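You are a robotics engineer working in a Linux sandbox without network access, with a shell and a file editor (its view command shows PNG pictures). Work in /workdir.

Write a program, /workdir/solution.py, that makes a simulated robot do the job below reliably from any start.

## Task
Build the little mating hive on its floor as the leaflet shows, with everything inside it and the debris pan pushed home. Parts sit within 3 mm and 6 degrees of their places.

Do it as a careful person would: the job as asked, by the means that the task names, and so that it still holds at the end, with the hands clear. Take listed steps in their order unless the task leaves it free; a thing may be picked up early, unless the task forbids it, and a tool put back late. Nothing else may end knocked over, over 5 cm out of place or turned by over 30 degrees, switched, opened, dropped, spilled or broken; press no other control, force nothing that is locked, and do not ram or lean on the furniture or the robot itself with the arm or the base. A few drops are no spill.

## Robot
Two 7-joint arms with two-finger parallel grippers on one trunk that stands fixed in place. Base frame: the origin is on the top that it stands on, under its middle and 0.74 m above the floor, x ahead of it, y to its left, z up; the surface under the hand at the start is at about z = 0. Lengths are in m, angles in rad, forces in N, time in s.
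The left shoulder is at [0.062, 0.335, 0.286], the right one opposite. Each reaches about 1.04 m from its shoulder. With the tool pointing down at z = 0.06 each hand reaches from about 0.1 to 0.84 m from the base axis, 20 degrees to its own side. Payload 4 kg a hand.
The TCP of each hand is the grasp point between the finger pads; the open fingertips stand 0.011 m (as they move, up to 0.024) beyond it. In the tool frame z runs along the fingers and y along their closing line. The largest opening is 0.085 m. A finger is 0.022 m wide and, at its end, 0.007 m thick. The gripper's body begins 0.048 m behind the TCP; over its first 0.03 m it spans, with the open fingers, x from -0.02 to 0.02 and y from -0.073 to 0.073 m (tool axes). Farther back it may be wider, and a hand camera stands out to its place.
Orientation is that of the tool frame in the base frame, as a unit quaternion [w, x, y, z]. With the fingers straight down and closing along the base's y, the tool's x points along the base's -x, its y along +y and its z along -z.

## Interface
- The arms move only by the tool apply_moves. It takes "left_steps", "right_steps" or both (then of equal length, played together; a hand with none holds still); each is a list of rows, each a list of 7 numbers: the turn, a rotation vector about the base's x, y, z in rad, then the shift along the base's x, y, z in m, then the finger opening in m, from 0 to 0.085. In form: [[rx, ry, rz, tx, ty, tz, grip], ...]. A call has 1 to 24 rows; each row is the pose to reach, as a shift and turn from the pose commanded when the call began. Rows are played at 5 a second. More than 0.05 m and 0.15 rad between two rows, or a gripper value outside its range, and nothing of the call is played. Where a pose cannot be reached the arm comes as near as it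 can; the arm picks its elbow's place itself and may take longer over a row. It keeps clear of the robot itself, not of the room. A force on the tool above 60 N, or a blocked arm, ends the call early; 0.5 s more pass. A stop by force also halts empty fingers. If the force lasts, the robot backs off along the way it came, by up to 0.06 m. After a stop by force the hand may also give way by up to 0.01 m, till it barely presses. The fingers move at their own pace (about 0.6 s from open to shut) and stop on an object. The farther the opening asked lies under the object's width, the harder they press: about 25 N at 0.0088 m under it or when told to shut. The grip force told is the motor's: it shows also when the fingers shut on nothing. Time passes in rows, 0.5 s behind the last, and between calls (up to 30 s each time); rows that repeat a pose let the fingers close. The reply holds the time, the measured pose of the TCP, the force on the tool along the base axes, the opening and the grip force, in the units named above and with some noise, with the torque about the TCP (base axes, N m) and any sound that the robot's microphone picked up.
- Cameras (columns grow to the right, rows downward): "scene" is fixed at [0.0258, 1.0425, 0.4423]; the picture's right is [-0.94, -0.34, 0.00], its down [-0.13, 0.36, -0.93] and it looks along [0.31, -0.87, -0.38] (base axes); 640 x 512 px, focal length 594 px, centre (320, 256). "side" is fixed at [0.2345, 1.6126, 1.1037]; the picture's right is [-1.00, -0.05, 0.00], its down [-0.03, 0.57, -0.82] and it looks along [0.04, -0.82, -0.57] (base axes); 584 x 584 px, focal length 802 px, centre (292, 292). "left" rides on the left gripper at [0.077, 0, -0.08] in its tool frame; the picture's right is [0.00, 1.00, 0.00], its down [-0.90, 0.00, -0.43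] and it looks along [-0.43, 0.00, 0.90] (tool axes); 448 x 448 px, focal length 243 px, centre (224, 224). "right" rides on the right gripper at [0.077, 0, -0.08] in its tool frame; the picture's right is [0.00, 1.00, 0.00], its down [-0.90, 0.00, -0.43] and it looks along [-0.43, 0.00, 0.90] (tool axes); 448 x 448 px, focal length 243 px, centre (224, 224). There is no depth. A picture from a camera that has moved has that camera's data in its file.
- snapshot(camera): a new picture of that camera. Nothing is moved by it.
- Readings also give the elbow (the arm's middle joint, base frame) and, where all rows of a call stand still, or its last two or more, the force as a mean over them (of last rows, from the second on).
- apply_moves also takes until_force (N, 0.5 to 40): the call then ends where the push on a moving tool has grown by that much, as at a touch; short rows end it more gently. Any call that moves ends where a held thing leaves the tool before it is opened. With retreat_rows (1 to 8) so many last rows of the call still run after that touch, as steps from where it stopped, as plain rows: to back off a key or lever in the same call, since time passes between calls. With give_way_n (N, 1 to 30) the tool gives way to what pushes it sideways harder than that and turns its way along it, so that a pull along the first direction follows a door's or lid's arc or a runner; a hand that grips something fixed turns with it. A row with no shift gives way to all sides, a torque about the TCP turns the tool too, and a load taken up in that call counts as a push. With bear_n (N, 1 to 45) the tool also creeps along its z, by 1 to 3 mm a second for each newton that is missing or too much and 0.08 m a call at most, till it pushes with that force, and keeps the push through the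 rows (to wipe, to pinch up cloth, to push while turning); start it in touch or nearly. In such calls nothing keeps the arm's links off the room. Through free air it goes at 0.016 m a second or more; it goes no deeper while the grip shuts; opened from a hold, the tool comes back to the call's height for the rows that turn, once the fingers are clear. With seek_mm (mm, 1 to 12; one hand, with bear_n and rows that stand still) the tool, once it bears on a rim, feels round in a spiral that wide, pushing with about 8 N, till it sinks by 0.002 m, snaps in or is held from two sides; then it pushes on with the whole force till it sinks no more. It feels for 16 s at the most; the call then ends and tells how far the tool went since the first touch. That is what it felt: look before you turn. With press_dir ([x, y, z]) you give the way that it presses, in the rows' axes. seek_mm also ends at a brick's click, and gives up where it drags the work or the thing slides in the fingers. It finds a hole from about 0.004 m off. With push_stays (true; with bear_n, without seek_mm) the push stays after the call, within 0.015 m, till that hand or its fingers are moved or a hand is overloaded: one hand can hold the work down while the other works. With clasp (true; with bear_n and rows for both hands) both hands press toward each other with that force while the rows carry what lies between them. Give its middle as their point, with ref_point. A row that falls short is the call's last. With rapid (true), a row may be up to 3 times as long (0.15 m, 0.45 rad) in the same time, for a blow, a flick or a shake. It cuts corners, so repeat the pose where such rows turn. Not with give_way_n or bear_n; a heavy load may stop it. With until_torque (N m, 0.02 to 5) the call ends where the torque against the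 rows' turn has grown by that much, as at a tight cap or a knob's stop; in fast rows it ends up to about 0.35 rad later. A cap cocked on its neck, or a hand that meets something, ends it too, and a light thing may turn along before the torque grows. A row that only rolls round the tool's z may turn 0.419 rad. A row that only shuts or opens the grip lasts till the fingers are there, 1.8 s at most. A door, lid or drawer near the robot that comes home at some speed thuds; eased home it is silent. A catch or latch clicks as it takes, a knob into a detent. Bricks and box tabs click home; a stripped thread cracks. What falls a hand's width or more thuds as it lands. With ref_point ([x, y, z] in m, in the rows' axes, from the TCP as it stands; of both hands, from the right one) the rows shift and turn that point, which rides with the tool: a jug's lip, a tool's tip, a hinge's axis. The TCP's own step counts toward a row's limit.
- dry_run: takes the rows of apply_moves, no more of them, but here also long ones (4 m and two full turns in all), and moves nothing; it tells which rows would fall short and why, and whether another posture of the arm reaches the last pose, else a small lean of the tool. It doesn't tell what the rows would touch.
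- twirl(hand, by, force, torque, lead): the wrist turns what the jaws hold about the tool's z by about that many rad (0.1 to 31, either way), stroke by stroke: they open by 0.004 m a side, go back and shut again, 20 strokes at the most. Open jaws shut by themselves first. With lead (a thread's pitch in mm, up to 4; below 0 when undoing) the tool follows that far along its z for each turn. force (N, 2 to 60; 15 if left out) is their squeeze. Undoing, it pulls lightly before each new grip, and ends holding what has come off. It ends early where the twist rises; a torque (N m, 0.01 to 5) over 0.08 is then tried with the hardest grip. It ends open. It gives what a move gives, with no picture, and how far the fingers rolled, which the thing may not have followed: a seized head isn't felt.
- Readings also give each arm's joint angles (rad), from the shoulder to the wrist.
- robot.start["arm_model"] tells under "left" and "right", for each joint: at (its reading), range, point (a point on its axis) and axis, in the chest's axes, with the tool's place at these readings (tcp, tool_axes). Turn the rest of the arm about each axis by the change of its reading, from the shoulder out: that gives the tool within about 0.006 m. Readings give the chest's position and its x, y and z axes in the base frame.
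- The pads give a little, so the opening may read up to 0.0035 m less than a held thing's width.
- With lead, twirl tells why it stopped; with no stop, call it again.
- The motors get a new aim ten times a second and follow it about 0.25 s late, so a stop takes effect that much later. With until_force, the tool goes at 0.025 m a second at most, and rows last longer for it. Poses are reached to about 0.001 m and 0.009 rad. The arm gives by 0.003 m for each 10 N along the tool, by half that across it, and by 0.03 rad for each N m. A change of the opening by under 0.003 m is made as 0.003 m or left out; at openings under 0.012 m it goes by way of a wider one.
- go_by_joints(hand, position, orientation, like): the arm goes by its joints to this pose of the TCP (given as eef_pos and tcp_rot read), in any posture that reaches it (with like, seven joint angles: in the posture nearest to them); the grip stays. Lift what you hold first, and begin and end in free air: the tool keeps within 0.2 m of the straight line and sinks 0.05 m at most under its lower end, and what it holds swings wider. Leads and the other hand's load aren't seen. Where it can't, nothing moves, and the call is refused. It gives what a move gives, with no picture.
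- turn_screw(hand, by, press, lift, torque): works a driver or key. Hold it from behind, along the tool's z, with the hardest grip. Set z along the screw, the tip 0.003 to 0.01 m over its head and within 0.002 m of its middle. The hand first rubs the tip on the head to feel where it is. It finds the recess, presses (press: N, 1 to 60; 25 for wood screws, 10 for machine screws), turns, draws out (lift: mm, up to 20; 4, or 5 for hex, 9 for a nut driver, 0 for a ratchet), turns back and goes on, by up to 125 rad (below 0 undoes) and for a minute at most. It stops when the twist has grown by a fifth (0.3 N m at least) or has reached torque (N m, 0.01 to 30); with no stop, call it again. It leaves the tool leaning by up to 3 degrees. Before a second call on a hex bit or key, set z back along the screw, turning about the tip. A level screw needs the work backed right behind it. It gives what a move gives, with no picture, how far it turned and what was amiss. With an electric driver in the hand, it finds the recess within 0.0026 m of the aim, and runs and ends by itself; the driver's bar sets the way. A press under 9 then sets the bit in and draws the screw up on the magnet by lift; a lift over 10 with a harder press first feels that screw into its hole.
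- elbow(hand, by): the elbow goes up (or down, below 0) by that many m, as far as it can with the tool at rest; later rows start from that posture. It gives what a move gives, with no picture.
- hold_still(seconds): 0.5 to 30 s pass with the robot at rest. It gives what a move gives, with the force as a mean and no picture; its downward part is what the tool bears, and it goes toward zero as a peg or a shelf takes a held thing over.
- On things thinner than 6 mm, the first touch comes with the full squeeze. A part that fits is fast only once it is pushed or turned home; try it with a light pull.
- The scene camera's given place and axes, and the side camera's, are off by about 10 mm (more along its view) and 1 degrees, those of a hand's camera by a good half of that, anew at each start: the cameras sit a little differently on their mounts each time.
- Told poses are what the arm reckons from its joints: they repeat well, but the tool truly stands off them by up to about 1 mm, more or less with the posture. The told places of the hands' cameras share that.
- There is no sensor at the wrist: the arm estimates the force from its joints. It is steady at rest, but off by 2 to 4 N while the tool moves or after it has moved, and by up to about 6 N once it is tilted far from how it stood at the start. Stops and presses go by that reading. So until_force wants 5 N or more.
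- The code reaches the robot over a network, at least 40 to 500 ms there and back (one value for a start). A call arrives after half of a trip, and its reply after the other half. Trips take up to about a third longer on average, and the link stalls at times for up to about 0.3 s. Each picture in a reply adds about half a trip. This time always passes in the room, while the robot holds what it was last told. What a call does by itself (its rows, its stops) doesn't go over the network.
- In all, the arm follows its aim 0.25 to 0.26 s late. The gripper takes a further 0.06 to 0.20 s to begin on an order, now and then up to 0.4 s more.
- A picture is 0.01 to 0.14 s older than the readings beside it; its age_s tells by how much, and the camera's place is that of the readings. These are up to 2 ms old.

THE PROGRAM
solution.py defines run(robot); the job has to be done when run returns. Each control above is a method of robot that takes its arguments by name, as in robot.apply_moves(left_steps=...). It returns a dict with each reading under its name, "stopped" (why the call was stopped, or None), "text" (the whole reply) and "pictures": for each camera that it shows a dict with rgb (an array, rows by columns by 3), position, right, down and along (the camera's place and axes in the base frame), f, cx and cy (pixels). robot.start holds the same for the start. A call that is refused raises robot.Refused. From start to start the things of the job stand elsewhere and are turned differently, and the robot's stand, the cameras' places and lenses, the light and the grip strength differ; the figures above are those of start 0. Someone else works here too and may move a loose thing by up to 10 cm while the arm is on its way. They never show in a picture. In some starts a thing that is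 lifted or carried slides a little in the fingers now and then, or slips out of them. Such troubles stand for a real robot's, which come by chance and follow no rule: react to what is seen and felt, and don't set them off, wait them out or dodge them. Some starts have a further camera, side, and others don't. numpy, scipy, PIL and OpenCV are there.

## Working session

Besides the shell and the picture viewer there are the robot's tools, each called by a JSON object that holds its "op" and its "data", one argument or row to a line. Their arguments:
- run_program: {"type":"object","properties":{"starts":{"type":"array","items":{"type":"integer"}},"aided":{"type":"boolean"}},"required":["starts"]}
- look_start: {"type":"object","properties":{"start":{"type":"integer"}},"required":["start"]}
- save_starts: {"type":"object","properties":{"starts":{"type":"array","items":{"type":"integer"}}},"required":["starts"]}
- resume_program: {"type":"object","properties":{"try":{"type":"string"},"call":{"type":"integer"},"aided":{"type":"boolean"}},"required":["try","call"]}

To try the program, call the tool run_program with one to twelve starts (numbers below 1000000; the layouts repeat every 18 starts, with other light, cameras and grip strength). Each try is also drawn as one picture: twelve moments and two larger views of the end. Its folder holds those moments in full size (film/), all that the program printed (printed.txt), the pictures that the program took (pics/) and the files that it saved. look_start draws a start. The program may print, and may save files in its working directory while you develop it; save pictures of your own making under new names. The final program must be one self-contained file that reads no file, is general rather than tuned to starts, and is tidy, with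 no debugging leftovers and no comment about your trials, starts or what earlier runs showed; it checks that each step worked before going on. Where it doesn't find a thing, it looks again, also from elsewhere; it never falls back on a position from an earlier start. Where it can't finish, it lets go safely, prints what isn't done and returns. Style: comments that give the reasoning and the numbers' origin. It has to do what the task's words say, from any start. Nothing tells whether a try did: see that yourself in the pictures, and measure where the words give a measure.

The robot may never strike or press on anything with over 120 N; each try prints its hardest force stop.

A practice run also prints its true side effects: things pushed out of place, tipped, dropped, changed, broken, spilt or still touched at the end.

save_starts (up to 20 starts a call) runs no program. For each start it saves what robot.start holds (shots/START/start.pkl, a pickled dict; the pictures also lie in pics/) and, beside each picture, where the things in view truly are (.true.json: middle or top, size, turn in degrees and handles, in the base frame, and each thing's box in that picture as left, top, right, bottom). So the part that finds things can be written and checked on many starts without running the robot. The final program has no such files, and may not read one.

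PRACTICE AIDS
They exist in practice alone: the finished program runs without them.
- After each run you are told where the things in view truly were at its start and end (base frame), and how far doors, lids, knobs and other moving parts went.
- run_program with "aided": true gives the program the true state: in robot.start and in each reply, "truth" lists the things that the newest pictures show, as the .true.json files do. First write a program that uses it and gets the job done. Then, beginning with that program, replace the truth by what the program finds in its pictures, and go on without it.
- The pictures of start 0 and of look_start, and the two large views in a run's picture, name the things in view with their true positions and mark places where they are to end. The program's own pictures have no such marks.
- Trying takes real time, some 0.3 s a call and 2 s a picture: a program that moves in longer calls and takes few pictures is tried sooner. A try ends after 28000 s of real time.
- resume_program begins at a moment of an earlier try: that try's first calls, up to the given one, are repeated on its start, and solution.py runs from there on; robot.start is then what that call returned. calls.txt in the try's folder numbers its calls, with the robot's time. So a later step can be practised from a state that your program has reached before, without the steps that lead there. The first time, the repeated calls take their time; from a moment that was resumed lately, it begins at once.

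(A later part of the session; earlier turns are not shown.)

```bash
cd /workdir && cat src/e_world.py src/f_planning.py
```

```text
# ----------------------------------------------------------------------------
# What is known of the table.
# ----------------------------------------------------------------------------
HALF_TURN = flat(0, 0, np.pi)
UPRIGHT = [np.eye(4)]


def lying(shape, *turns):
    """The poses in which the shape rests on the table after each of these turns (degrees)."""
    rotations = [turn(np.radians(vector)) for vector in turns]
    return [pose(-R @ shape.middle * [1, 1, 0] - EZ * (shape.edges[:, :3] @ R[2]).min(), R) for R in rotations]


# How far a thing may be off, as turns and shifts.  In the jaws it lies flat against the pads,
# but may slide down and turn between them; in a seat it keeps within the play of grooves or pegs,
# unless it has been left sitting askew or high.
IN_JAWS = np.array([0.005, 0.08, 0.008, 0.8 * MM, 0.6 * MM, 3 * MM])
SEATED = np.array([0.005, 0.005, 0.005, 0.5 * MM, 0.5 * MM, 0.5 * MM])
IN_RACK = np.array([0.02, 0.02, 0.02, 2 * MM, 2 * MM, 0.5 * MM])
ASKEW = np.array([0.02, 0.02, 0.03, 2 * MM, 2 * MM, 3 * MM])

# A thing whose pictures score this much is taken without trying other places.
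SURE = 0.58
# How far a thing is looked for that someone has moved (by up to 0.1 m).
MOVED = 0.14
RESTS = {CELL: UPRIGHT + lying(CELL, (0, 76, 0)), BLOCK: UPRIGHT + lying(BLOCK, (0, 90, 0), (90, 0, 0))}


class World:
    """The things of the job; those that have been found make up the scene."""

    def __init__(self):
        def new(name, shape, at=np.eye(4), on=None):
            return Thing(name, shape, at, on)

        self.room = new("room", ROOM)
        self.leaflet, self.table = new("leaflet", LEAFLET, LEAN, self.room), new("table", TABLE, on=self.room)
        self.floor, self.pan = new("floor", FLOOR), new("debris pan", PAN)
        self.feeder, self.candy = new("feeder", FEEDER), new("candy", CANDY)
        self.block, self.crown = new("entrance block", BLOCK), new("crown board", CROWN)
        self.cell, self.roof = new("queen cell", CELL), new("roof", ROOF)
        self.stand = new("cell stand", CELL_STAND)
        # The racks hold their parts 44 and 46 mm apart, on a base 8 mm thick.
        self.wall_rack, self.frame_rack = new("wall rack", WALL_RACK), new("frame rack", FRAME_RACK)
        walls = zip(("entrance wall", "end wall", "side wall", "side wall"), (ENTRANCE_WALL, END_WALL, SIDE_WALL, SIDE_WALL))
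        self.entrance_wall, self.end_wall, *self.side_walls = (
            new(name, shape, flat(0, (44 * i - 66) * MM, z=8 * MM), self.wall_rack) for i, (name, shape) in enumerate(walls))
        frames = zip(("frame", "frame", "frame", "excluder"), (FRAME, FRAME, FRAME, EXCLUDER))
        *self.frames, self.excluder = (
            new(name, shape, flat((46 * i - 69) * MM, 0, z=8 * MM), self.frame_rack) for i, (name, shape) in enumerate(frames))
        self.things = [thing for value in vars(self).values() for thing in np.atleast_1d(value)]
        self.scene = []

    def on_table(self, places, margin=0.0):
        """Which places lie on the table, as far as that is known."""
        if self.room not in self.scene:
            return np.linalg.norm(places - [0.3, 0], axis=1) < 0.9
        local = carry(inverse(self.room.T), np.c_[places, np.zeros(len(places))])[:, :2]
        return ((local > TABLE.least[:2] + margin) & (local < TABLE.most[:2] - margin)).all(1)

    def forget(self, thing):
        self.scene = [other for other in self.scene if other not in family(thing, self.things)]

    def telling(self, thing):
        """What is looked for to find the thing: the racks' bases are of the table's colour,
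        so their parts speak for them."""
        group = family(thing, self.things)
        return group if thing.shape in GRASPS else group[1:] or group

    def admit(self, thing):
        self.scene += [member for member in family(thing, self.things) if member is not self.table and member not in self.scene]

    def find(self, thing, views, near=None, first=False):
        """Search the views for the thing with what rides on it; if found, it joins the scene.

        near is a place and a distance to keep to.  With first, it is first tried where it was.
        """
        def within(places):
            return self.on_table(places) & (near is None or np.linalg.norm(places - near[0][:2], axis=1) < near[1])

        was = thing.T
        self.forget(thing)
        best = self.confirm(thing, views, False) if first else 0
        best_pose = thing.T if best else was
        for rest in RESTS.get(thing.shape, UPRIGHT):
            if best > SURE:
                break
            thing.T = rest
            for rank, move in enumerate(likely_places(views, self.scene, self.telling(thing), within, 4)):
                thing.T = move @ rest
                score = self.confirm(thing, views) * (0.97 - 0.07 * rank)
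                if score > best:
                    best, best_pose = score, thing.T
        thing.T = best_pose
        thing.turn_toward(was)
        if best > 0:
            self.admit(thing)
        return best > 0

    def confirm(self, thing, views, turning=True):
        """Fit the thing from where it is thought to be; zero if the pictures don't bear it out."""
        scene, telling = list(dict.fromkeys(self.scene + family(thing, self.things))), self.telling(thing)
        views, free = sorted(views, key=lambda v: -v.worth(telling))[:4], {thing: standing(15 * MM, 0.2)}
        start, around = thing.T, np.linspace(-1, 1, 13) * (4 * MM + 0.08 * thing.shape.radius)

        def fitted(motion, carefully=False):
            thing.T = motion @ start
            with on_trial(views):
                if carefully:
                    careful_fit(views, scene, free, [telling])
                else:
                    fit(views, scene, free, telling, (20, 16, 12, 9, 7, 6) * (thing is self.room) + (4, 3, 2, 1.5, 1.5))
                return support(views, scene, telling), thing.T

        found, thing.T = best = fitted(np.eye(4))
        if found.score < GOOD and found.colours > 0.3 and thing is not self.room:
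            thing.T = start
            motions = likely_motions(views, scene, telling, pose(thing.middle()), 0, 0, np.linspace(-0.2, 0.2, 21), around, around, 0)
            found, thing.T = best = max([best, *map(fitted, motions[:2])], key=lambda option: option[0])
            if 0.25 < found.score < GOOD:
                found, thing.T = max(best, fitted(thing.T @ inverse(start), True), key=lambda option: option[0])
        if turning and thing.shape in (CROWN, FLOOR):
            self.orient(thing, views, scene)
        NOTE("confirm", thing.name, thing.T, found)
        # Where the table meets the dark walls, much of its edge doesn't show.
        enough = 0.3 if thing is self.room else 0.45
        return found.score if found.edges > enough and found.colours > 0.3 and found.length > 25 else 0

    def follow(self, part, views):
        """Look for a held part that may have slid by up to 36 mm and swung round the pads."""
        def fitted(motion):
            part.T = motion @ was
            with on_trial(views):
                careful_fit(views, self.scene, {part: IN_JAWS}, [[part]])
                return support(views, self.scene, [part]).score, part.T

        was, to_beat = part.T, support(views, self.scene, [part]).score + 0.1
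        motions = likely_motions(views, self.scene, [part], part.pivot(), 0, np.linspace(-0.7, 0.7, 57), 0,
                                 np.linspace(-4, 4, 5) * MM, 0, np.arange(-6, 37, 1.5) * MM)
        score, found = max(map(fitted, motions), key=lambda option: option[0], default=(0, was))
        NOTE("   wide", score, to_beat, apart(found, was))
        part.T = found if score > to_beat else was

    def in_sight(self, thing, views):
        """The share of the thing's upper faces that the best of the views would show."""
        points = np.vstack([carry(t.T, t.shape.skin[t.shape.skin[:, 3:6] @ t.T[2, :3] > 0.4][::5, :3]) for t in self.telling(thing)])
        others = [other for other in self.scene if other not in family(thing, self.things)]
        return max(view.visible(carry(inverse(view.T), points), others).mean() for view in views)

    def refresh(self, views, place, but):
        """Bring up to date what else is in good sight near this place."""
        for thing in list(self.scene):
            if (thing.on is None and thing not in (self.room, *but) and math.dist(thing.middle(), place) < 0.3
                    and self.in_sight(thing, views) > 0.8):
                self.find(thing, views, (thing.middle(), MOVED), True)
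                self.admit(thing)

    def orient(self, thing, views, scene):
        """Of the two ways round that a nearly symmetric thing may stand, take the one that fits."""
        ways, scores = (thing.T, thing.T @ HALF_TURN), []
        for thing.T in ways:
            scores.append(support(views, scene, [thing]).edges)
        thing.T = ways[np.argmax(scores)]
def NOTE(*a): pass

# ----------------------------------------------------------------------------
# Planning: room to move, grasps, postures and routes.
# ----------------------------------------------------------------------------
NO_BALLS = np.zeros((0, 4))
AMPLE = 0.05
SWIVELS = np.array([0, -0.3, 0.3, -0.65, 0.65, -1.0, 1.0])


def room_from_things(balls, things, table=True):
    """For each set of balls, how near it comes to the things or the table (AMPLE at most)."""
    flat_list = balls.reshape(-1, 4)
    undersides = flat_list[:, 2] - flat_list[:, 3]
    gaps = np.minimum(undersides, AMPLE) if table else np.full(len(undersides), AMPLE)
    for thing in things:
        T, shape = thing.T, thing.shape
        near = np.flatnonzero(undersides < thing.middle()[2] + abs(T[2, :3]) @ shape.half + AMPLE)
        local = (flat_list[near, :3] - T[:3, 3]) @ T[:3, :3]
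        close = (np.maximum(abs(local - shape.middle) - shape.half, 0) ** 2).sum(1) < (flat_list[near, 3] + AMPLE) ** 2
        near = near[close]
        gaps[near] = np.minimum(gaps[near], shape.distance(local[close]) - flat_list[near, 3])
    return gaps.reshape(balls.shape[:-1]).min(-1)


def room_from_balls(balls, others):
    """For each set of balls, how near it comes to other balls (one set for all, or one for each)."""
    balls, others = np.float32(balls), np.float32(others)
    a, b = balls[..., :3], others[..., :3]
    squares = (a * a).sum(-1)[..., None] + (b * b).sum(-1)[..., None, :] - 2 * a @ b.swapaxes(-1, -2)
    return (np.sqrt(abs(squares)) - balls[..., 3:] - others[..., None, :, 3]).min((-1, -2))


def placed(tools, balls):
    """The balls of a tool frame at each of these poses."""
    centres = balls[:, :3] @ tools[..., :3, :3].swapaxes(-1, -2) + tools[..., None, :3, 3]
    return np.concatenate([centres, np.broadcast_to(balls[:, 3:], (*centres.shape[:-1], 1))], -1)


def raised(T, heights):
    return np.array([shifted(T, EZ * height) for height in heights])


class Space:
    """The room that one arm has among some things and the rest of the robot.

    The limbs' shapes and paths are less exactly known than the hand's, so they are
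    given 8 mm more from things; the robot itself is given 10 mm more.
    """

    def __init__(self, arm, things, others, gap, load=NO_BALLS):
        self.arm, self.things, self.gap, self.load = arm, things, gap, load
        self.others = np.vstack([POLE_BALLS, others])

    def room(self, q, hand_too=True):
        out, carriers = [np.zeros(0)], self.arm.carriers
        column, upper, limbs = (carriers == 0).sum(), (carriers <= 1).sum(), len(carriers)
        for i in range(0, len(q), 200):
            balls = self.arm.balls(q[i:i + 200], self.gap, self.load)
            from_robot = np.minimum(room_from_balls(balls[:, column:], self.others),
                                    room_from_balls(balls[:, (carriers <= 3).sum():], balls[:, :upper]))
            from_things = room_from_things(balls[:, column:limbs], self.things) - 8 * MM
            if hand_too:
                from_things = np.minimum(from_things, room_from_things(balls[:, limbs:], self.things))
            out.append(np.minimum(from_robot - 10 * MM, from_things))
        return np.concatenate(out)

    def postures(self, lines, hand_too=False):
        """For each line of tool poses: the best postures along it, and what they cost (inf: none).

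        Dear are a swung elbow, little room, joints near their stops, and a stretched
        elbow or wrist, where small steps of the tool ask for large ones of the joints.
        """
        count, length = lines.shape[:2]
        best, costs = np.zeros((count, length, 7)), np.full(count, np.inf)
        for swivel in SWIVELS:
            todo = np.flatnonzero(costs > abs(swivel) + 0.15)
            if len(todo) == 0:
                break
            q, good = self.arm.solve(lines[todo], swivel)
            q, good = q.reshape(-1, length, 7), good.reshape(-1, length).all(1)
            good &= (abs(np.diff(q, axis=1)) < 1.5).all((1, 2))
            todo, q = todo[good], q[good]
            room = self.room(q.reshape(-1, 7), hand_too).reshape(-1, length).min(1)
            cost = (abs(swivel) + 40 * (0.03 - room).clip(0) + np.where(room > 0, 0, np.inf)
                    + 5 * (0.25 - self.arm.slack(q).min(1)).clip(0) + 3 * (0.6 - q[..., 3].min(1)).clip(0)
                    + 4 * (0.35 - abs(q[..., 5]).min(1)).clip(0))
            better = cost < costs[todo]
            best[todo[better]], costs[todo[better]] = q[better], cost[better]
        return best, costs

    def route(self, start, goal, lean=np.pi):
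        """Postures that lead from start to goal by straight moves of the joints, or None.

        The shortest way over random by-places is tried, and what proves blocked is struck
        out.  lean is how far a load may tip on the way.  20 mm of room are wanted, except
        near the ends, and less is put up with only if there is no such way.
        """
        dice = np.random.default_rng(1)
        ends = np.array([start, goal])
        end_rooms = self.room(ends)
        uprights = self.arm.links(ends)[:, 7, 2, :3]

        def passable(q, wanted):
            tools = self.arm.links(q)[:, 7]
            way = np.linalg.norm((q[:, None] - ends) * LEVERS, axis=2)
            needed = np.minimum(wanted, (np.minimum(end_rooms, 0.01) - MM + 0.15 * way).min(1))
            level = (tools[:, 2, :3] @ uprights.T).max(1) > math.cos(lean + math.acos(min(1, uprights[0] @ uprights[1])) / 2) - (lean > 2)
            return level & (self.room(q) >= needed)

        for wanted, count, spread in (0.02, 0, 0), (0.02, 60, 0.08), (0.012, 200, 0.14), (0.005, 400, 0.2):
            shares = dice.uniform(-0.3, 1.3, (count, 1)).clip(0, 1)
            seeds = start + shares * (goal - start) + dice.normal(0, spread, (count, 7)) * [2, 0, 2, 0, 0, 0, 0]
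            nodes = ends
            if count:
                tools = self.arm.links(start + shares * (goal - start))[:, 7]
                tools[:, :3, 3] += dice.normal(0, spread, (count, 3)) * dice.uniform(0, 1, (count, 1)) + dice.uniform(0, 0.25, (count, 1)) * EZ
                vias, good = self.arm.settle(seeds, tools, 10)
                vias = vias[good & (self.arm.slack(vias) > 0.1)]
                nodes = np.vstack([ends, vias[passable(vias, wanted + 5 * MM)]]) if len(vias) else ends
            # Each stop on the way costs as much as 0.15 m of travel.
            lengths = np.linalg.norm((nodes[:, None] - nodes) * LEVERS, axis=2) + 0.15
            checked = set()
            for _ in range(2 + count):
                distances, previous = dijkstra(lengths, directed=False, indices=1, return_predecessors=True)
                if np.isinf(distances[0]):
                    break
                path = [0]
                while path[-1] != 1:
                    path.append(previous[path[-1]])
                for a, b in set(itertools.pairwise(path)) - checked:
                    shares = steps(abs(nodes[b] - nodes[a]) @ LEVERS, 0.015)[:, None]
                    q = nodes[a] + shares * (nodes[b] - nodes[a])
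                    if not (passable(q[len(q) // 12::6], wanted).all() and passable(q, wanted).all()):
                        lengths[a, b] = lengths[b, a] = np.inf
                        break
                    checked.add((a, b))
                else:
                    return list(nodes[path[1:]])
        return None


# About how far the hand's outermost parts move for each radian of each joint.
LEVERS = np.array([0.7, 0.7, 0.5, 0.55, 0.35, 0.35, 0.15])


class Grasp:
    """The tool's pose in a thing's frame, the width that the jaws close on, and a cost."""

    def __init__(self, tool, width, cost=0.0):
        self.tool, self.width, self.cost = tool, width, cost


def grasps(centres, across, width, beyond, cost=0.0):
    """Grasps from every side round the line on which the jaws close, with the camera either way.

    The pads meet the thing at one of the centres (mm) and the fingertips reach beyond it
    by one of these lengths; the earlier a centre is named and the longer the length, the better.
    """
    found = []
    for (i, centre), extra in itertools.product(enumerate(centres), beyond):
        for pitch, sign in itertools.product(np.radians(np.arange(0, 360, 12)), (1, -1)):
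            y = sign * unit(across)
            z = turn(y * pitch) @ (-EZ if abs(y[2]) < 0.9 else EX)
            tool = pose(np.array(centre) * MM + z * (extra * MM - fingertip(width * MM)), np.array([np.cross(y, z), y, z]).T)
            found.append(Grasp(tool, width * MM, cost + 0.5 * ((i + 1) // 2) + 75 * MM * (beyond[0] - extra)))
    return found


def along(centre, axis, *offsets):
    """The centre, and the places either way from it along an axis."""
    return [centre] + [centre + sign * offset * axis for offset in offsets for sign in (1, -1)]


CORNERS = list(itertools.product((1, -1), repeat=2))
GRASPS = {
    FLOOR: sum((grasps([(94.5 * a, 58 * b, 108)], EX, 25, [17]) + grasps([(98 * a, 54.5 * b, 108)], EY, 25, [17], 0.5) for a, b in CORNERS), []),
    # Jaws that close along the pan keep it from swinging down about its knob.
    PAN: grasps([(0, -73, 21)], EY, 16, [8]) + grasps([(0, -78.5, 18)], EX, 16, [10, 4], 1.5),
    FEEDER: grasps(along((0, 0, 66), EY, 22), EX, 45, [14]),
    CANDY: grasps([(0, 0, 29)], EX, 32, [5]) + grasps([(0, 0, 29)], EY, 72, [5], 1.0),
    END_WALL: grasps(along((0, 0, 91), EX, 24), EY, 8, [17, 8]),
    ENTRANCE_WALL: grasps(along((0, 0, 91), EX, 24), EY, 8, [17, 8]),
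    SIDE_WALL: grasps(along((0, 0, 85), EX, 40), EY, 8, [15, 6]),
    EXCLUDER: grasps(along((0, 0, 94), EY, 25), EX, 6, [9, 4]),
    BLOCK: grasps(along((0, 0, 17), EX, 4, 7.5), EY, 50, [7, 3]) + grasps(along((0, 0, 16), EY, 14), EX, 12, [7, 2]),
    FRAME: grasps(along((0, 0, 82), EY, 25), EX, 18, [12, 8, 4]),
    CROWN: grasps(along((0, 0, 16), EY, 20, 36), EX, 14, [7, 3]),
    CELL: sum((grasps([(0, 0, 38)], turn(EZ * angle) @ EX, 21.6, [4]) for angle in np.radians(np.arange(0, 180, 15))), []),
    ROOF: grasps(along((0, 0, 48), EX, 16), EY, 14, [8, 3]) + grasps([(0, 0, 48)], EX, 60, [8, 3], 0.7),
}


def push(pitch, sign):
    """Nearly shut fingers, 3 mm over the pan's tab and 4 mm behind its knob."""
    gap, y, z = 5 * MM, sign * EX, turn(EX * pitch) @ -EZ
    tips = [(0, back * MM, (6 + 11 * abs(math.sin(pitch))) * MM) for back in range(-130, -80)]
    tools = np.array([pose(tip - z * fingertip(gap), np.array([np.cross(y, z), y, z]).T) for tip in tips])
    knob = Thing("knob", Shape(rod(0, -73, 8, (3, 28), RED)), np.eye(4))
    return Grasp(tools[room_from_things(placed(tools, finger_balls(gap)), [knob], False) > 4 * MM][-1], gap)


PUSHES = [push(pitch, sign) for pitch in np.radians(np.arange(-48, 49, 12)) for sign in (1, -1)]
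```

```bash
cd /workdir && cat src/g_robot.py src/h_transfer.py
```

```text
# ----------------------------------------------------------------------------
# The robot.
# ----------------------------------------------------------------------------
WIDE = 0.085


class Trouble(Exception):
    """A step didn't work out; it may be tried afresh."""


class Hand:
    """One arm with its gripper and camera: the last readings, and what it was last told."""

    def __init__(self, name, start):
        self.name, self.arm, self.camera = name, Arm(start, name), Camera()
        self.read(start)
        self.aim, self.grip, self.load, self.grasp = self.T, WIDE, None, None

    def read(self, reply):
        w, x, y, z = reply[self.name + "_tcp_rot"]
        self.T = pose(reply[self.name + "_eef_pos"], Rotation.from_quat([x, y, z, w]).as_matrix())
        self.q = np.array(reply[self.name + "_joint angles"])
        self.gap = min(reply[self.name + "_finger_gap"], WIDE)
        self.force = np.array(reply[self.name + "_ft_force"])

    def holds(self):
        """Whether the jaws rest on a thing of the expected width; the pads give by up to 3.5 mm."""
        return max(self.grasp.width - 4 * MM, self.grip + 0.4 * MM) < self.gap < self.grasp.width + 2.5 * MM

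    def take_over(self, thing):
        thing.fix_to(self)
        self.load = thing

    def hand_over(self, carrier):
        if self.load:
            self.load.fix_to(carrier)
        self.load = None

    def pads(self):
        """The frame between the pads, 8 mm from their ends, with its z as near to straight down as a slide can go."""
        return self.T @ pose(EZ * (fingertip(self.gap) - 8 * MM), turn(EY * math.atan2(-self.T[2, 0], -self.T[2, 2])))

    def square_load(self, free=(0, 1, 0, 0, 0, 1)):
        """The jaws centre and square what they hold: it can only swing between the pads and slide down."""
        pads, gripped = self.pads(), self.T @ inverse(self.grasp.tool)
        motion = inverse(pads) @ self.load.T @ inverse(gripped) @ pads
        self.load.T = pads @ nudge(np.r_[turn_of(motion), motion[:3, 3]] * free) @ inverse(pads) @ gripped

    def grasp_as_it_is(self):
        return Grasp(inverse(self.load.at), self.grasp.width)

    def load_balls(self):
        return NO_BALLS if self.load is None else placed(self.load.at, self.load.shape.balls)

    def balls(self, loaded=False):
        return self.arm.balls(self.q, self.gap, self.load_balls() if loaded else NO_BALLS)[0]

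    def column(self):
        """The part of the arm that can't get out of the way."""
        return self.arm.limbs[self.arm.carriers == 0]


class Rig:
    """Moves and pictures, planned against the world."""

    def __init__(self, robot, world):
        self.robot, self.world = robot, world
        self.hands = [Hand(name, robot.start) for name in HANDS]

    def other(self, hand):
        return self.hands[hand is self.hands[0]]

    def call(self, control, **arguments):
        """Call the robot; tells why the call was stopped, if it was."""
        try:
            reply = getattr(self.robot, control)(**arguments)
        except self.robot.Refused as refusal:
            raise Trouble(f"the robot refused a move ({refusal})") from None
        for hand in self.hands:
            hand.read(reply)
        return reply["stopped"]

    def line(self, hand, goal, row=0.02, grip=None, hold=0, **guard):
        """Move the tool straight to the goal in rows of this length; tells whether it was stopped."""
        hand.grip = hand.grip if grip is None else float(np.clip(grip, 0, WIDE))
        distance, angle = apart(hand.aim, goal)
        count = max(1, math.ceil(distance / row), math.ceil(angle / (4 * row)))
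        way = [between(hand.aim, goal, min(1, (i + 1) / count)) for i in range(count + hold)]
        for i in range(0, len(way), 24):
            rows = [[*turn_of(T[:3, :3] @ hand.aim[:3, :3].T).tolist(), *(T - hand.aim)[:3, 3].tolist(), hand.grip] for T in way[i:i + 24]]
            stopped = self.call("apply_moves", **{hand.name + "_steps": rows}, **guard)
            hand.aim = way[i:i + 24][-1]
            # After a stop, or short of a pose, the next rows count from where the tool is.
            if stopped or apart(hand.aim, hand.T)[0] > 8 * MM:
                hand.aim = hand.T
                return stopped or "fell short"
        return None

    def home_in(self, hand, goal, points, along):
        """Bring the tool to the goal so that these points of it lie right, seen along a direction.

        The arm reaches a pose only to 1 mm and half a degree, but tells where it is to
        0.1 mm: so it is aimed off by what it missed till that is under 0.25 mm.
        """
        aim = goal
        for _ in range(7):
            self.line(hand, aim, hold=2)
            misses = carry(hand.T, points) - carry(goal, points)
            worst = np.linalg.norm(np.cross(misses, along), axis=1).max()
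            NOTE("   home_in", worst * 1000, turn_of(hand.T[:3, :3] @ goal[:3, :3].T) * 1000)
            if worst < 0.25 * MM:
                break
            middle = pose(carry(aim, points.mean(0)))
            aim = middle @ nudge(-0.6 * np.r_[turn_of(hand.T[:3, :3] @ goal[:3, :3].T), misses.mean(0)]) @ inverse(middle) @ aim

    def rise(self, hand, height):
        """Go straight up till the TCP is at least this high."""
        if hand.aim[2, 3] < height - MM:
            self.line(hand, shifted(hand.aim, EZ * (height - hand.aim[2, 3])))

    def jaws(self, hand, opening):
        self.line(hand, hand.aim, grip=opening, hold=2)

    def space(self, hand, without=(), whole=True):
        """The hand's space, with the other arm as it stands or (not whole) taken to give way."""
        other = self.other(hand)
        things = [thing for thing in self.world.scene if thing not in without and not (hand.load and hand.load in (thing, thing.on))]
        return Space(hand.arm, things, other.balls(True) if whole else other.column(), hand.gap, hand.load_balls())

    def swing(self, hand, goal):
        """Go by the joints, in pieces short enough for the robot: it lets the tool stray
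        0.2 m from the straight line and sink 0.05 m under its lower end."""
        q = np.linspace(hand.q, goal, 21)
        tools = hand.arm.links(q)[:, 7]
        places = tools[:, :3, 3]
        if (np.linalg.norm(places - np.linspace(places[0], places[-1], 21), axis=1).max() > 0.13
                or places[:, 2].min() < places[[0, -1], 2].min() - 0.03):
            self.swing(hand, q[10])
            return self.swing(hand, goal)
        x, y, z, w = Rotation.from_matrix(tools[-1, :3, :3]).as_quat().tolist()
        stopped = self.call("go_by_joints", hand=hand.name, position=places[-1].tolist(), orientation=[w, x, y, z], like=goal.tolist())
        hand.aim = hand.T if stopped else tools[-1]
        if stopped:
            raise Trouble(f"the {hand.name} arm was stopped on its way ({stopped})")

    def travel(self, hand, goal):
        """Bring the arm to a posture by a free route; the other arm gives way if it must."""
        if abs(hand.q - goal).max() < 0.01:
            return
        lean = np.pi if hand.load is None else 0.45
        self.make_way(hand, goal[None])
        route = self.space(hand).route(hand.q, goal, lean)
        if route is None and self.park(self.other(hand)):
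            route = self.space(hand).route(hand.q, goal, lean)
        if route is None:
            raise Trouble(f"no free route for the {hand.name} arm")
        for posture in route:
            self.swing(hand, posture)

    def make_way(self, hand, postures):
        """Have the other arm keep 50 mm off these postures."""
        other = self.other(hand)
        needed = hand.arm.balls(postures, WIDE, hand.load_balls())[:, len(hand.column()):]
        if room_from_balls(needed, other.balls()[len(other.column()):]).min() < 0.05:
            self.park(other, needed.reshape(-1, 4))

    def park(self, hand, keep_off=NO_BALLS):
        """Raise the arm into a crook over its own column; tells whether it moved."""
        if hand.load is not None:
            return False
        outward = np.sign(hand.arm.shoulder[1]) * hand.arm.signs[0]
        q = np.array([(outward * azimuth, lean, 0, 1.2 - lean, 0, 1.7, hand.q[6].clip(-2.8, 2.8))
                      for azimuth in (0.9, 0.5, 1.4, 0, 2.0, -0.5, -1.2) for lean in (-0.35, -0.7, 0)])
        space = self.space(hand)
        room = np.minimum(space.room(q), room_from_balls(hand.arm.balls(q, hand.gap), np.vstack([keep_off, POLE_BALLS])) - 0.03)
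        for goal in q[np.argsort(-room.clip(None, 0.03), kind="stable")][:3]:
            if abs(goal - hand.q).max() < 0.1:
                return False
            route = space.route(hand.q, goal)
            if route is not None:
                for posture in route:
                    self.swing(hand, posture)
                return True
        return False

    def picture(self, hand):
        """A picture from the hand's camera, once the arm has come to rest."""
        self.call("hold_still", seconds=0.5)
        picture = self.robot.snapshot(camera=hand.name)["pictures"][hand.name]
        return View(picture, hand.camera, np.vstack([POLE_BALLS] + [h.balls() for h in self.hands]))

    def look(self, *wishes):
        """A picture from a camera aimed as wished, or None."""
        hand = self.aim_camera(*wishes)
        return hand and self.picture(hand)

    def aim_camera(self, points, distance, hands=None, dislike=None, keep_off=NO_BALLS):
        """Bring a camera to where it sees these points from about that far; tells its hand, or None.

        dislike(directions) is an added cost for each direction from the points to the camera.
        """
        target = points.mean(0)
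        directions = np.array([turn(EZ * azimuth) @ turn(-EY * elevation) @ EX
                               for azimuth in np.radians(np.arange(0, 360, 30)) for elevation in np.radians([20, 35, 50, 65, 80])])
        cameras, costs = [], []
        for direction, extra in zip(directions, dislike(directions) if dislike else 1 - directions[:, 2]):
            for farther in 1, 1.5:
                eye = target + farther * distance * direction
                hidden = np.min([t.shape.hits(carry(inverse(t.T), eye), (points - eye) @ t.T[:3, :3]) for t in self.world.scene], 0) < 0.97
                side = unit(np.cross(direction, EZ))
                for roll in np.radians(np.arange(0, 360, 45)):
                    # Aimed 12 degrees off, the points show in the upper part, clear of the fingers.
                    cameras.append(pose(eye, np.array([side, np.cross(side, direction), -direction]).T @ turn(EZ * roll) @ turn(-EX * 0.2)))
                    costs.append(extra + 4 * hidden.mean() + 2 * (farther - 1))
        tools, costs = np.array(cameras) @ inverse(MOUNT), np.array(costs)
        tools, costs = tools[tools[:, 2, 2] < 0], costs[tools[:, 2, 2] < 0]
        choices = []
        for hand in hands or [h for h in self.hands if h.load is None]:
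            space = self.space(hand, whole=self.other(hand).load is not None)
            space.others = np.vstack([space.others, keep_off])
            cheap = np.argsort(costs)[:400]
            q, posture_costs = space.postures(tools[cheap, None], hand_too=True)
            q, total = q[:, 0], costs[cheap] + posture_costs + 0.5 * np.linalg.norm((q[:, 0] - hand.q) * LEVERS, axis=1)
            for i in np.argsort(total)[:25]:
                if np.isfinite(total[i]):
                    eye = (tools[cheap[i]] @ MOUNT)[:3, 3]
                    sight = chain(target, eye + 0.1 * unit(target - eye), 0.01)
                    body = np.vstack([hand.arm.balls(q[i], hand.gap)[0, :len(hand.arm.limbs)], space.others])
                    choices.append((total[i] + 3 * (room_from_balls(sight, body) < -0.005), hand, q[i]))
        for _, hand, posture in sorted(choices, key=lambda choice: choice[0])[:4]:
            try:
                self.travel(hand, posture)
            except Trouble:
                continue
            return hand
        return None

# ----------------------------------------------------------------------------
# The leaflet's steps.
# ----------------------------------------------------------------------------
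class Step:
    """How one part goes into a seat, given in the frame of a thing of the shape `on` (None: the table).

    turns: in how many ways round it fits.  entry: how many mm above the seat the close fit
    begins.  drop: how many mm above the seat it is let go, where the fingers can't follow.
    free: the places (mm from the seat) by which it comes, the nearest first.
    """

    def __init__(self, shape, seat, on=FLOOR, turns=2, entry=0, drop=0, free=None):
        self.shape, self.seat, self.on, self.drop = shape, seat, on, drop
        self.seats = [seat @ flat(0, 0, 2 * np.pi * i / turns) for i in range(turns)]
        # The part is lined up 4 mm over the close fit.  It comes there from 25 mm over the pins.
        free = free or [EZ * (max(159 - seat[2, 3] / MM, entry + 25) if on in (FLOOR, None) else entry + 55)]
        self.offsets = np.array([EZ * drop, EZ * entry, EZ * (entry + 4), *free]) * MM
        # The corners of the part that go in first.
        corners = shape.middle + shape.half * np.array(list(itertools.product((1, -1), repeat=3)))
        self.corners = corners[np.argsort(corners @ seat[2, :3])[:4]]

    def ways(self, frame):
        """For each way round: the part's poses from where it is let go out to free air."""
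        return [frame @ np.array([shifted(seat, by) for by in self.offsets]) for seat in self.seats]


def seat(x, y, z, yaw=0.0):
    return flat(x * MM, y * MM, yaw, z * MM)


def set_down(part, at, host=None):
    """The step that puts the part on the table, or between the 22 mm pegs of its rack."""
    return Step(part.shape, at, host and host.shape, turns=1, entry=22 if host else 0)


# The pan is set down 8 mm before its slot, lifted till its nose is 10 mm inside, and pushed home.
PAN_BEFORE = Step(PAN, seat(0, -130, 0), turns=1, free=[(0, -8, 45)])
PAN_STARTED, PAN_HOME = seat(0, -111.7, 4), seat(0, -9.5, 4)
# The leaflet's order.  The seats are the middles of the grooves, pockets and notches.
STEPS = [
    PAN_BEFORE,
    Step(FEEDER, seat(58.4, 0, DECK), entry=4),
    Step(CANDY, seat(0, 0, 2), FEEDER, entry=78, drop=56),
    Step(END_WALL, seat(98, 0, DECK, np.pi / 2), entry=100),
    Step(ENTRANCE_WALL, seat(-98, 0, DECK, np.pi / 2), entry=100),
    Step(SIDE_WALL, seat(0, 58, DECK), turns=1, entry=100),
    Step(SIDE_WALL, seat(0, -58, DECK), turns=1, entry=100),
    Step(EXCLUDER, seat(23.9, 0, DECK), entry=10),
    # Its pocket lies only 3 mm off the entrance wall, so the block comes in from outside.
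    Step(BLOCK, seat(-111, 0, DECK), entry=4, free=[(-20, 0, 35), (-20, 0, 80)]),
    *(Step(FRAME, seat(x, 0, EAVES - 10 - 77), entry=10, drop=2.5) for x in (-0.1, -33.2, -66.1)),
    Step(CROWN, seat(0, 0, EAVES), turns=1, entry=8),
    Step(CELL, seat(-49.6, 0, 6 - 31), CROWN, turns=6, entry=31),
    Step(ROOF, seat(0, 0, 117), entry=31),
]

# ----------------------------------------------------------------------------
# Choosing how a thing is taken from one place to another.
# ----------------------------------------------------------------------------
# How one grasp works out at one place: the arm's postures along the way, the
# opening of the jaws there, and the cost.
Fit = collections.namedtuple("Fit", "way postures opening cost")
Transfer = collections.namedtuple("Transfer", "hand grasp take give cost")

# By how much the jaws open wider than the thing, with what that costs: to come down
# round a thing takes more room than to let go of it.
TO_TAKE = (24 * MM, 0), (14 * MM, 0.4), (8 * MM, 1.2)
TO_GIVE = (12 * MM, 0), (6 * MM, 0.2), (3.5 * MM, 0.6)


def fits(rig, hand, part, way, choices, margins, standing_at=None, least=1.5 * MM):
    """Those of the grasps that work all along a way of the part's poses, each with its Fit.

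    The way starts where the part rests, and the open hand comes or goes straight above that.
    least is the room that the fingers must have.
    """
    choices = list(choices)
    if not choices:
        return {}
    tools = way @ np.array([grasp.tool for grasp in choices])[:, None]
    widths = np.array([grasp.width for grasp in choices])
    leans = np.arccos(np.clip(-tools[:, 0, 2, 2], -1, 1))
    costs = np.where(leans < 1.35, (leans / 0.55) ** 2, np.inf)
    space = rig.space(hand, [part], whole=False)
    space.load, space.gap = NO_BALLS, WIDE / 2
    resting = Thing(part.name, part.shape, way[0] if standing_at is None else standing_at)
    lifts = raised(np.eye(4), [0, 0.012, 0.025, 0.05, 0.08])
    openings = np.zeros(len(choices))
    for width in np.unique(widths):
        these = np.flatnonzero((widths == width) & np.isfinite(costs))
        above = lifts @ tools[these, :1]
        closed = np.minimum.reduce([
            room_from_things(placed(tools[these], finger_balls(width)), space.things).min(1),
            room_from_things(placed(np.hstack([above, tools[these]]), HAND_BALLS), space.things).min(1) - 2 * MM,
            room_from_things(placed(above, HAND_BALLS), [resting]).min(1) - 2 * MM])
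        best = np.full(len(these), np.inf)
        for margin, cost in margins:
            todo = np.flatnonzero((best > cost + 0.3) & (closed > least))
            opening = min(width + margin, WIDE)
            balls = placed(above[todo], finger_balls(opening))
            room = np.minimum(room_from_things(balls, space.things).min(1), closed[todo])
            # Beside the thing itself the open fingers have only the room that their opening gives.
            feasible = (room > least) & (room_from_things(balls, [resting]).min(1) > MM)
            total = np.where(feasible, cost + 150 * (5 * MM - room).clip(0), np.inf)
            openings[these[todo[total < best[todo]]]] = opening
            best[todo] = np.minimum(best[todo], total)
        costs[these] += best
    good = np.flatnonzero(np.isfinite(costs))
    postures, arm_costs = space.postures(tools[good])
    return {choices[i]: Fit(way, q, openings[i], costs[i] + cost)
            for i, q, cost in zip(good, postures, arm_costs) if np.isfinite(cost)}


def cheapest(tables):
    """For each grasp the best of its fits in several tables, each table with an added cost."""
    best = {}
    for table, extra in tables:
        for grasp, found in table.items():
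            if grasp not in best or found.cost + extra < best[grasp].cost:
                best[grasp] = found._replace(cost=found.cost + extra)
    return best


def takings(rig, hand, part, at):
    """The grasps by which the hand can pick the part up from a pose.

    It is lifted clear of everything (150 mm) if the arm reaches that far, else of the
    racks' pegs.  A light thing that lies at the end of the arm's reach may also be met
    askew, since the closing jaws square it up.
    """
    choices = GRASPS[part.shape]
    high = fits(rig, hand, part, raised(at, [0, 0.07, 0.15]), choices, TO_TAKE)
    rest = [grasp for grasp in choices if grasp not in high]
    tables = [(high, 0), (fits(rig, hand, part, raised(at, [0, 0.05]), rest, TO_TAKE), 0.8)]
    if part.shape in (BLOCK, CANDY) and not any(table for table, _ in tables):
        for askew in -0.25, 0.25, -0.5, 0.5:
            way = raised(pose(at[:3, 3], turn(EZ * askew) @ at[:3, :3]), [0, 0.05])
            tables.append((fits(rig, hand, part, way, choices, [(45 * MM, 0)], at), 1 + 4 * abs(askew)))
    return cheapest(tables)


def givings(rig, hand, part, ways, choices, **limits):
    """Those of the grasps by which the hand can bring the part to the end of one of these ways."""
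    return cheapest([(fits(rig, hand, part, way, choices, TO_GIVE, **limits), 0) for way in ways])


def best_transfer(rig, part, ways, takes):
    """The best way to bring the part along one of these ways, given each hand's takings; or None."""
    found = []
    for hand, take in takes.items():
        for grasp, give in givings(rig, hand, part, ways, take).items():
            swing = np.linalg.norm((take[grasp].postures[-1] - give.postures[-1]) * LEVERS)
            found.append(Transfer(hand, grasp, take[grasp], give, grasp.cost + take[grasp].cost + give.cost + 0.2 * swing))
    return min(found, key=lambda transfer: transfer.cost, default=None)


def reach_cost(rig, points):
    """For points on the table: how far each is outside the ring round an arm's column in
    which that arm works easily from above; summed over the arms, with the better one doubled."""
    spans = np.array([np.linalg.norm(points[..., :2] - hand.arm.shoulder[:2], axis=-1) for hand in rig.hands])
    outside = (0.30 - spans).clip(0) + (spans - 0.62).clip(0)
    return outside.sum(0) + outside.min(0)


def free_places(rig, thing, balls, others, wanted, turns):
    """Upright poses on a 25 mm grid at which these balls of the thing lie on the table and
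    touch nothing, with a cost that grows as room and reach fall short."""
    grid = np.mgrid[0.1:0.8:0.025, -0.5:0.5:0.025].reshape(2, -1).T
    rotations = np.array([flat(0, 0, yaw) for yaw in np.arange(turns) * 2 * np.pi / turns])
    poses = np.tile(rotations, (len(grid), 1, 1))
    poses[:, :2, 3] = np.repeat(grid, turns, 0)
    poses = np.vstack([[thing.T], poses])
    poses = poses[reach_cost(rig, poses[:, :3, 3]) < 0.45]
    robot = np.vstack([POLE_BALLS] + [hand.column() for hand in rig.hands])
    costs = []
    for i in range(0, len(poses), 500):
        spread = placed(poses[i:i + 500], balls)
        room = np.minimum(room_from_things(spread, others, table=False), room_from_balls(spread, robot) - 0.02)
        on_table = rig.world.on_table(spread[..., :2].reshape(-1, 2), 0.01).reshape(len(spread), -1).all(1)
        costs.append(np.where(on_table & (room > 6 * MM), 3 * (1 - room / wanted).clip(0) ** 2, np.inf)
                     + 10 * reach_cost(rig, spread).mean(1))
    costs = np.concatenate(costs)
    return poses[np.isfinite(costs)], costs[np.isfinite(costs)]


def spread_out(poses, costs, count):
    """The cheapest few of the poses, leaving out those within 60 mm and 35 degrees of a cheaper one."""
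    chosen = []
    for i in np.argsort(costs)[:3000]:
        if len(chosen) < count and all(np.any(np.greater(apart(poses[i], other), (0.06, 0.6))) for other in chosen):
            chosen.append(poses[i])
    return chosen
```

```bash
cd /workdir && sed -n 1,330p src/i_job.py
```

```text
# ----------------------------------------------------------------------------
# The job.
# ----------------------------------------------------------------------------
DOWN = np.diag([-1.0, 1, -1])
# How far under a thing's width the jaws are sent: 10 mm gives the full grip.
SQUEEZE = {CANDY: 3 * MM}
# The things that stand safely on the bare table.
STABLE = FLOOR, PAN, FEEDER, CANDY, BLOCK, CROWN, ROOF
# Till the walls are found the arms keep between their own columns, and within 0.75 m.
CAGE = Shape(mirrored(box(900, (400, 900), (0, 1500), PLAIN), 1) + box((750, 900), 400, (0, 1500), PLAIN), spacing=1.0)
GROUND = Thing("ground", None, np.eye(4))
TRIES = 6
# The slot is 14 mm high and the pan 12: the heights over its bottom at which the pan is tried.
PAN_LIFTS = 1.4 * MM, 2.2 * MM, 0.6 * MM, 3 * MM


def slab(height):
    """Stands for whatever hasn't been seen yet."""
    return Thing("unseen", Shape(box(1500, 1500, (0, height), PLAIN), spacing=1.0), np.eye(4))


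class Job:
    def __init__(self, robot):
        self.world = World()
        self.rig = Rig(robot, self.world)
        self.floor = self.world.floor
        self.built, self.origin, self.witness, self.pan_tries = [], None, None, 0
        self.dice = np.random.default_rng(0)

    # ---- Looking round ----

    def survey(self):
        """Find everything, and learn the cameras' mounts from it."""
        world, rig = self.world, self.rig
        # Till the table has been seen, the hands stay high and the limbs over 200 mm.
        world.scene = [slab(200)]
        views = []
        for hand in rig.hands:
            rig.rise(hand, 0.42)
        # The hand that is farthest over on the other's side goes first.
        order = sorted(rig.hands, key=lambda h: h.T[1, 3] * np.sign(h.arm.shoulder[1]))
        for hand in order:
            posture = hand.arm.solve(pose((0.33, 0.2 * np.sign(hand.arm.shoulder[1]), 0.45), DOWN), 0)[0][0]
            rig.travel(hand, np.r_[posture[:6], 2.4 * np.sign(hand.q[6])])
        for hand in order:
            start = hand.q
            for quarter in range(4):
                rig.swing(hand, start - quarter * np.pi / 2 * np.sign(start[6]) * np.eye(7)[6])
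                views.append(rig.picture(hand))
            hand.camera.learn_table(views[-4:])
        world.scene = []
        world.find(world.room, views)
        self.first_calibration(views)
        self.search([world.room, world.floor, world.wall_rack, world.frame_rack, world.crown, world.pan, world.roof,
                     world.feeder, world.candy, world.block, world.cell], views, [world.stand])
        # Close and slanting views of the floor fix the mounts along their lines of sight.
        corners = carry(self.floor.T, FLOOR.balls[:12, :3])
        for hand in order:
            for side in 1, -1:
                wanted = unit(EZ + side * 0.7 * EY)
                views.append(rig.look(corners, 0.27, [hand], lambda directions: 3 * (1 - directions @ wanted)))
        views = [view for view in views if view]
        self.calibrate(views)
        for thing in world.crown, *world.side_walls:
            world.orient(thing, views, world.scene)

    def first_calibration(self, views):
        """Learn the mounts roughly from the floor, which has the most edges, wherever it seems to be."""
        world, floor = self.world, self.floor
        floor.T = np.eye(4)
        for floor.T in likely_places(views, world.scene, [floor], world.on_table, 3):
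            world.admit(floor)
            world.orient(floor, views, world.scene)
            if self.calibrate(views):
                return
            world.forget(floor)
            for view in views:
                view.camera.error, view.slip = np.zeros((2, 6))

    def calibrate(self, views):
        """Learn the mounts from the floor, then from all that is known; tells whether the floor showed."""
        world = self.world
        locked = careful_fit(views, world.scene, {self.floor: standing(10 * MM, 0.1)}, [[self.floor]], mounts=True)
        world.orient(self.floor, locked, world.scene)
        parts = [thing for thing in world.scene if thing.shape in GRASPS]
        free = {thing.on or thing: standing(10 * MM, 0.1) for thing in parts}
        for thing in free:
            world.confirm(thing, views, False)
        free.update({thing: standing(0.5 * MM, 0.01) for thing in parts if thing.on})
        fit(views, world.scene, free, parts, (3, 2, 2, 1.5, 1.5, 1.5), mounts=True)
        for view in locked:
            view.camera.doubt = 2 * MM
        for view in views:
            view.mask_robot()
        return bool(locked)

    def search(self, things, views, optional=(), near=None):
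        """Find these things in the views, looking further where the table has been seen worst."""
        world, rig = self.world, self.rig
        places = np.mgrid[-0.3:1.15:0.04, -1:1:0.04, 0.02:1].reshape(3, -1).T
        for _ in range(12):
            for thing in [*things, *optional]:
                if thing not in world.scene and views:
                    world.find(thing, views, near)
            missing = [thing for thing in things if thing not in world.scene]
            spots = places[world.on_table(places[:, :2], 0.04)]
            spots = spots[room_from_things(np.c_[spots + 0.03 * EZ, 0 * spots[:, 0]][:, None], world.scene) > 0.03]
            spots = spots[room_from_balls(np.c_[spots, 0 * spots[:, 0]][:, None], np.vstack([POLE_BALLS] + [h.column() for h in rig.hands])) > 0.01]
            seen = np.zeros(len(spots))
            for view in views:
                points = carry(inverse(view.T), spots)
                seen += view.visible(points, world.scene) * (0.6 / np.linalg.norm(points, axis=1)) ** 2
            need = np.exp(-seen) * (1 if near is None else np.exp(-np.linalg.norm(spots - near[0], axis=1) ** 2 / near[1] ** 2))
            if not missing:
                return
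            apart_squared = ((spots[:, None] - spots) ** 2).sum(2)
            middle = (np.exp(-apart_squared / 0.15 ** 2) @ need).argmax()
            patch = spots[np.argsort(apart_squared[middle] / need)[:12]]
            for hand in rig.hands:
                rig.rise(hand, 0.2 + (2 * hand.load.shape.radius if hand.load else 0))
            unseen = [slab(150)] + [Thing("unseen walls", CAGE, np.eye(4))] * (world.room not in world.scene)
            world.scene += unseen
            view = rig.look(patch + 0.15 * EZ, 0.25)
            world.scene = world.scene[:-len(unseen)]
            views += [view] if view else []
            places = places if view else places[np.linalg.norm(places - spots[middle], axis=1) > 0.15]
        raise Trouble("not found: " + ", ".join(thing.name for thing in missing))

    # ---- Choosing where to build ----

    def unplaced(self, shape):
        return [thing for thing in self.world.things if thing.shape is shape and thing not in self.built]

    def host(self, step):
        """The thing that has the step's seat."""
        return next((thing for thing in self.world.things if thing.shape is step.on), GROUND)

    def ways(self, step):
        return step.ways(self.host(step).T)

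    def takes(self, part, at=None):
        return {hand: takings(self.rig, hand, part, part.T if at is None else at) for hand in self.rig.hands}

    def rehearse(self, site, takes, limit):
        """What all the steps would cost with the floor at this site, as far as the limit."""
        poses = [(thing, thing.on, thing.at) for thing in self.world.things]
        self.floor.T, total, left = site, 0, list(takes)
        for step in STEPS:
            part = next(part for part in left if part.shape is step.shape)
            left.remove(part)
            ways = self.ways(step)
            transfer = best_transfer(self.rig, part, ways, takes[part])
            if transfer is None:
                # A part can be set down and taken afresh, if only some grasp brings it to its seat.
                possible = any(givings(self.rig, hand, part, ways, GRASPS[part.shape]) for hand in self.rig.hands)
                total += 12 if possible and part.shape in STABLE else 40 if possible else np.inf
            else:
                total += min(transfer.cost, 12)
            part.on, part.at = self.host(step), step.seat
            if total > limit:
                break
        for thing, thing.on, thing.at in poses:
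            pass
        return total

    def choose_site(self):
        """Leave the floor where it is if the job can be done there, else move it to free table.

        It needs room all round, and 150 mm before the slot for the pan and the hand that brings it.
        """
        world, rig = self.world, self.rig
        parts = [thing for thing in world.things if thing.shape in GRASPS and thing is not self.floor]
        takes = {part: self.takes(part) for part in parts}
        pan_way = [chain((x, -0.075, 0.008), (x, -0.19, 0.008), 0.012) for x in (-0.05, 0, 0.05)]
        hands_over = [(0, -0.215, 0.02, 0.01), (0, -0.215, 0.11, 0.03), (-0.13, 0, 0.13, 0.03)]
        balls = np.vstack([FLOOR.balls[:40] * [1, 1, 1, 0], *pan_way, hands_over])
        others = [thing for thing in world.scene if thing not in (self.floor, world.pan)]
        poses, costs = free_places(rig, self.floor, balls, others, 0.05, 24)
        clear = room_from_things(placed(poses, FLOOR.balls), [world.pan], table=False) > 0.01
        here = self.floor.T
        # Moving the floor is reckoned as dear as setting a part down on the way.
        best, chosen = np.inf, None
        if len(poses) and np.array_equal(poses[0], here):
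            best = self.rehearse(here, takes, np.inf) - 8
        NOTE("site here", here, best, len(poses))
        floor_takes = self.takes(self.floor)
        for site in spread_out(poses[clear], costs[clear], 8):
            if best < 22:
                break
            transfer = best_transfer(rig, self.floor, self.ways(set_down(self.floor, site)), floor_takes)
            total = np.inf if transfer is None else transfer.cost + self.rehearse(site, takes, best - transfer.cost)
            NOTE("site", site, transfer and transfer.cost, total)
            if total < best:
                best, chosen = total, site
        if best == np.inf:
            raise Trouble("no place on the table has room to build in")
        return chosen

    # ---- Measuring ----

    def locate(self, hand, part):
        """Bring the part's pose, and its neighbours', up to date from the hand's camera."""
        world = self.world
        views = [self.rig.picture(hand)]
        base = part.on or part
        if not world.find(base, views, (base.middle(), MOVED), True):
            raise Trouble(f"the {base.name} isn't where it was")
        if part.on:
            free = {base: standing(MM, 0.01), part: ASKEW if base is self.floor else IN_RACK}
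            fit(views, world.scene, free, family(base, world.scene))
            if part.shape is SIDE_WALL:
                world.orient(part, views, world.scene)
            NOTE("racked", part.name, part.T, support(views, world.scene, [part]))
        world.refresh(views, part.middle(), [base])

    def pictures(self, hand):
        return [self.rig.picture(h) for h in (hand, self.witness) if h]

    def measure(self, views, part, host=GROUND, doubt=ASKEW):
        """Fit the part, held or just let go, and the host with all on it to the views; tells the part's support."""
        world, base, hand = self.world, host.on or host, self.holder()
        if hand and not hand.holds():
            raise Trouble(f"the {part.name} has slipped out")
        group = [thing for thing in family(base, world.scene) if thing is not part and base is not GROUND]
        free = {thing: standing(5 * MM, 0.05) if thing is base else SEATED for thing in group}
        free[part] = IN_JAWS if hand else doubt
        for afresh in False, True:
            was = part.at, base.T
            base.T = level(base.T)
            if hand:
                hand.square_load()
            careful_fit(views, world.scene, free, [things for things in ([part], group) if things])
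            found, ground = support(views, world.scene, [part]), support(views, world.scene, group)
            NOTE("measure", part.name, inverse(host.T) @ part.T, "in hand", (part.at - was[0])[:3, 3] * 1000, "base", (base.T - was[1])[:3, 3] * 1000,
                 np.array(found), np.array(ground), [round(support([v], world.scene, [part]).edges, 2) for v in views])
            moved, slid = ground.length > 300 and ground.edges < 0.45, hand and found.score < FAIR
            if afresh or not (moved or slid):
                break
            if moved and not world.find(base, views, (base.middle(), MOVED)):
                raise Trouble(f"the {base.name} isn't where it was")
            if slid:
                world.follow(part, views)
        if hand and found.score < 0.3:
            raise Trouble(f"the {part.name} isn't seen in the jaws")
        return found

    def call_witness(self, hand, points, postures, anew=False):
        """Bring the other hand's camera to where it sees these points, clear of the hand's postures.

        A picture tells little along its line of sight.  The holder's own camera looks along
        the pads, so the witness looks across them; anew, it looks square to how it did before.
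        """
        rig = self.rig
        across = unit([side * hand.T[:3, 1] + 0.7 * EZ for side in (1, -1)])
        before = unit((rig.other(hand).T @ MOUNT)[:3, 3] - points.mean(0))

        def dislike(directions):
            sights = np.linspace(0.01, 0.2, 20)[:, None, None, None] * directions[:, None] + points
            hidden = room_from_balls(np.concatenate([sights, 0 * sights[..., :1]], -1).transpose(1, 2, 0, 3), holder) < 2 * MM
            return 3 * (abs(directions @ before) if anew else 1 - (directions @ across.T).max(1)) + 2 * hidden.mean(1)

        holder = hand.arm.balls(postures[len(postures) // 2], hand.gap)[0]
        keep_off = hand.arm.balls(postures, WIDE, hand.load_balls()).reshape(-1, 4) + [0, 0, 0, 0.015]
        self.witness = rig.aim_camera(points, 0.15 + np.linalg.norm(points[0] - points.mean(0)), [rig.other(hand)], dislike, keep_off)
        NOTE("witness", self.witness and (inverse(self.floor.T) @ self.witness.T @ MOUNT)[:3, 3] * 1000)

    # ---- Taking ----

    def grip(self, part, transfer):
        """Close the jaws on the part.  It is looked at twice on the way down, in case it has been moved."""
        rig, hand, grasp, plan = self.rig, transfer.hand, transfer.grasp, transfer.take
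        NOTE("TAKE", part.name, hand.name, "lean", np.degrees(np.arccos(-grasp.tool[2, 2])), grasp.tool[:3, 3] * 1000, grasp.tool[:3, 1], "open", plan.opening * 1000, "cost", transfer.cost)
        planned, self.witness, hand.grasp = part.T, None, grasp
        on_part = inverse(planned) @ plan.way[0] @ grasp.tool
        rig.make_way(hand, plan.postures)
        rig.travel(hand, plan.postures[-1])
        rig.jaws(hand, plan.opening)
        try:
            for height in (plan.way[-1] - plan.way[0])[2, 3], 0.04, 0:
                if rig.line(hand, shifted(part.T @ on_part, EZ * height), until_force=7):
                    raise Trouble(f"the hand met something on its way to the {part.name}")
                if height:
                    self.locate(hand, part)
                    distance, angle = apart(part.T, planned)
                    if distance > 8 * MM or angle > 0.12:
                        raise Trouble(f"the {part.name} has moved")
            rig.jaws(hand, grasp.width - SQUEEZE.get(part.shape, 10 * MM))
            NOTE("gap", hand.gap * 1000, "of", grasp.width * 1000)
            if not hand.holds():
                rig.jaws(hand, plan.opening)
                raise Trouble(f"the jaws missed the {part.name}")
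        except Trouble:
            rig.rise(hand, (plan.way[-1] @ grasp.tool)[2, 3])
            raise
        self.origin = None if part.on is self.floor else set_down(part, part.at, part.on)

    def take(self, part, transfer):
        """Pick the part up, and see how it lies in the jaws."""
        rig, hand, way = self.rig, transfer.hand, transfer.take.way
        self.grip(part, transfer)
        hand.take_over(part)
        hand.square_load((0, 1, 0, 1, 0, 1))
        start, gripped, hand.grasp = hand.aim, part.at, hand.grasp_as_it_is()
        for height, row in (0.035, 0.007), ((way[-1] - way[0])[2, 3], 0.02):
            if rig.line(hand, shifted(start, EZ * height), row) or not hand.holds():
                raise Trouble(f"the {part.name} didn't come up")
        self.measure(self.pictures(hand), part)
        # A part that has slid toward the fingertips is put back and gripped afresh.
        slide = np.linalg.norm((part.at @ inverse(gripped))[:3, 3])
        NOTE("lifted", slide * 1000, np.degrees(apart(part.at, gripped)[1]))
        if slide > 6 * MM and self.origin:
            self.insert(hand, self.origin)
            raise Trouble(f"the {part.name} slid in the jaws")

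    def held_fit(self, hand, step):
        """The best way to bring what the hand holds, as it lies there, to the step's seat."""
        grasp = hand.grasp_as_it_is()
        return givings(self.rig, hand, hand.load, self.ways(step), [grasp], least=-0.5 * MM).get(grasp)

    def let_go(self, hand, opening, carrier):
        """Open the jaws and go straight up; the part stays on the carrier (None: the table)."""
        hand.hand_over(carrier)
        self.rig.jaws(hand, opening)
        start = hand.aim
        self.rig.line(hand, shifted(start, EZ * 0.03), 0.008)
        self.rig.line(hand, shifted(start, EZ * 0.08))

    # ---- Fitting a part ----
```

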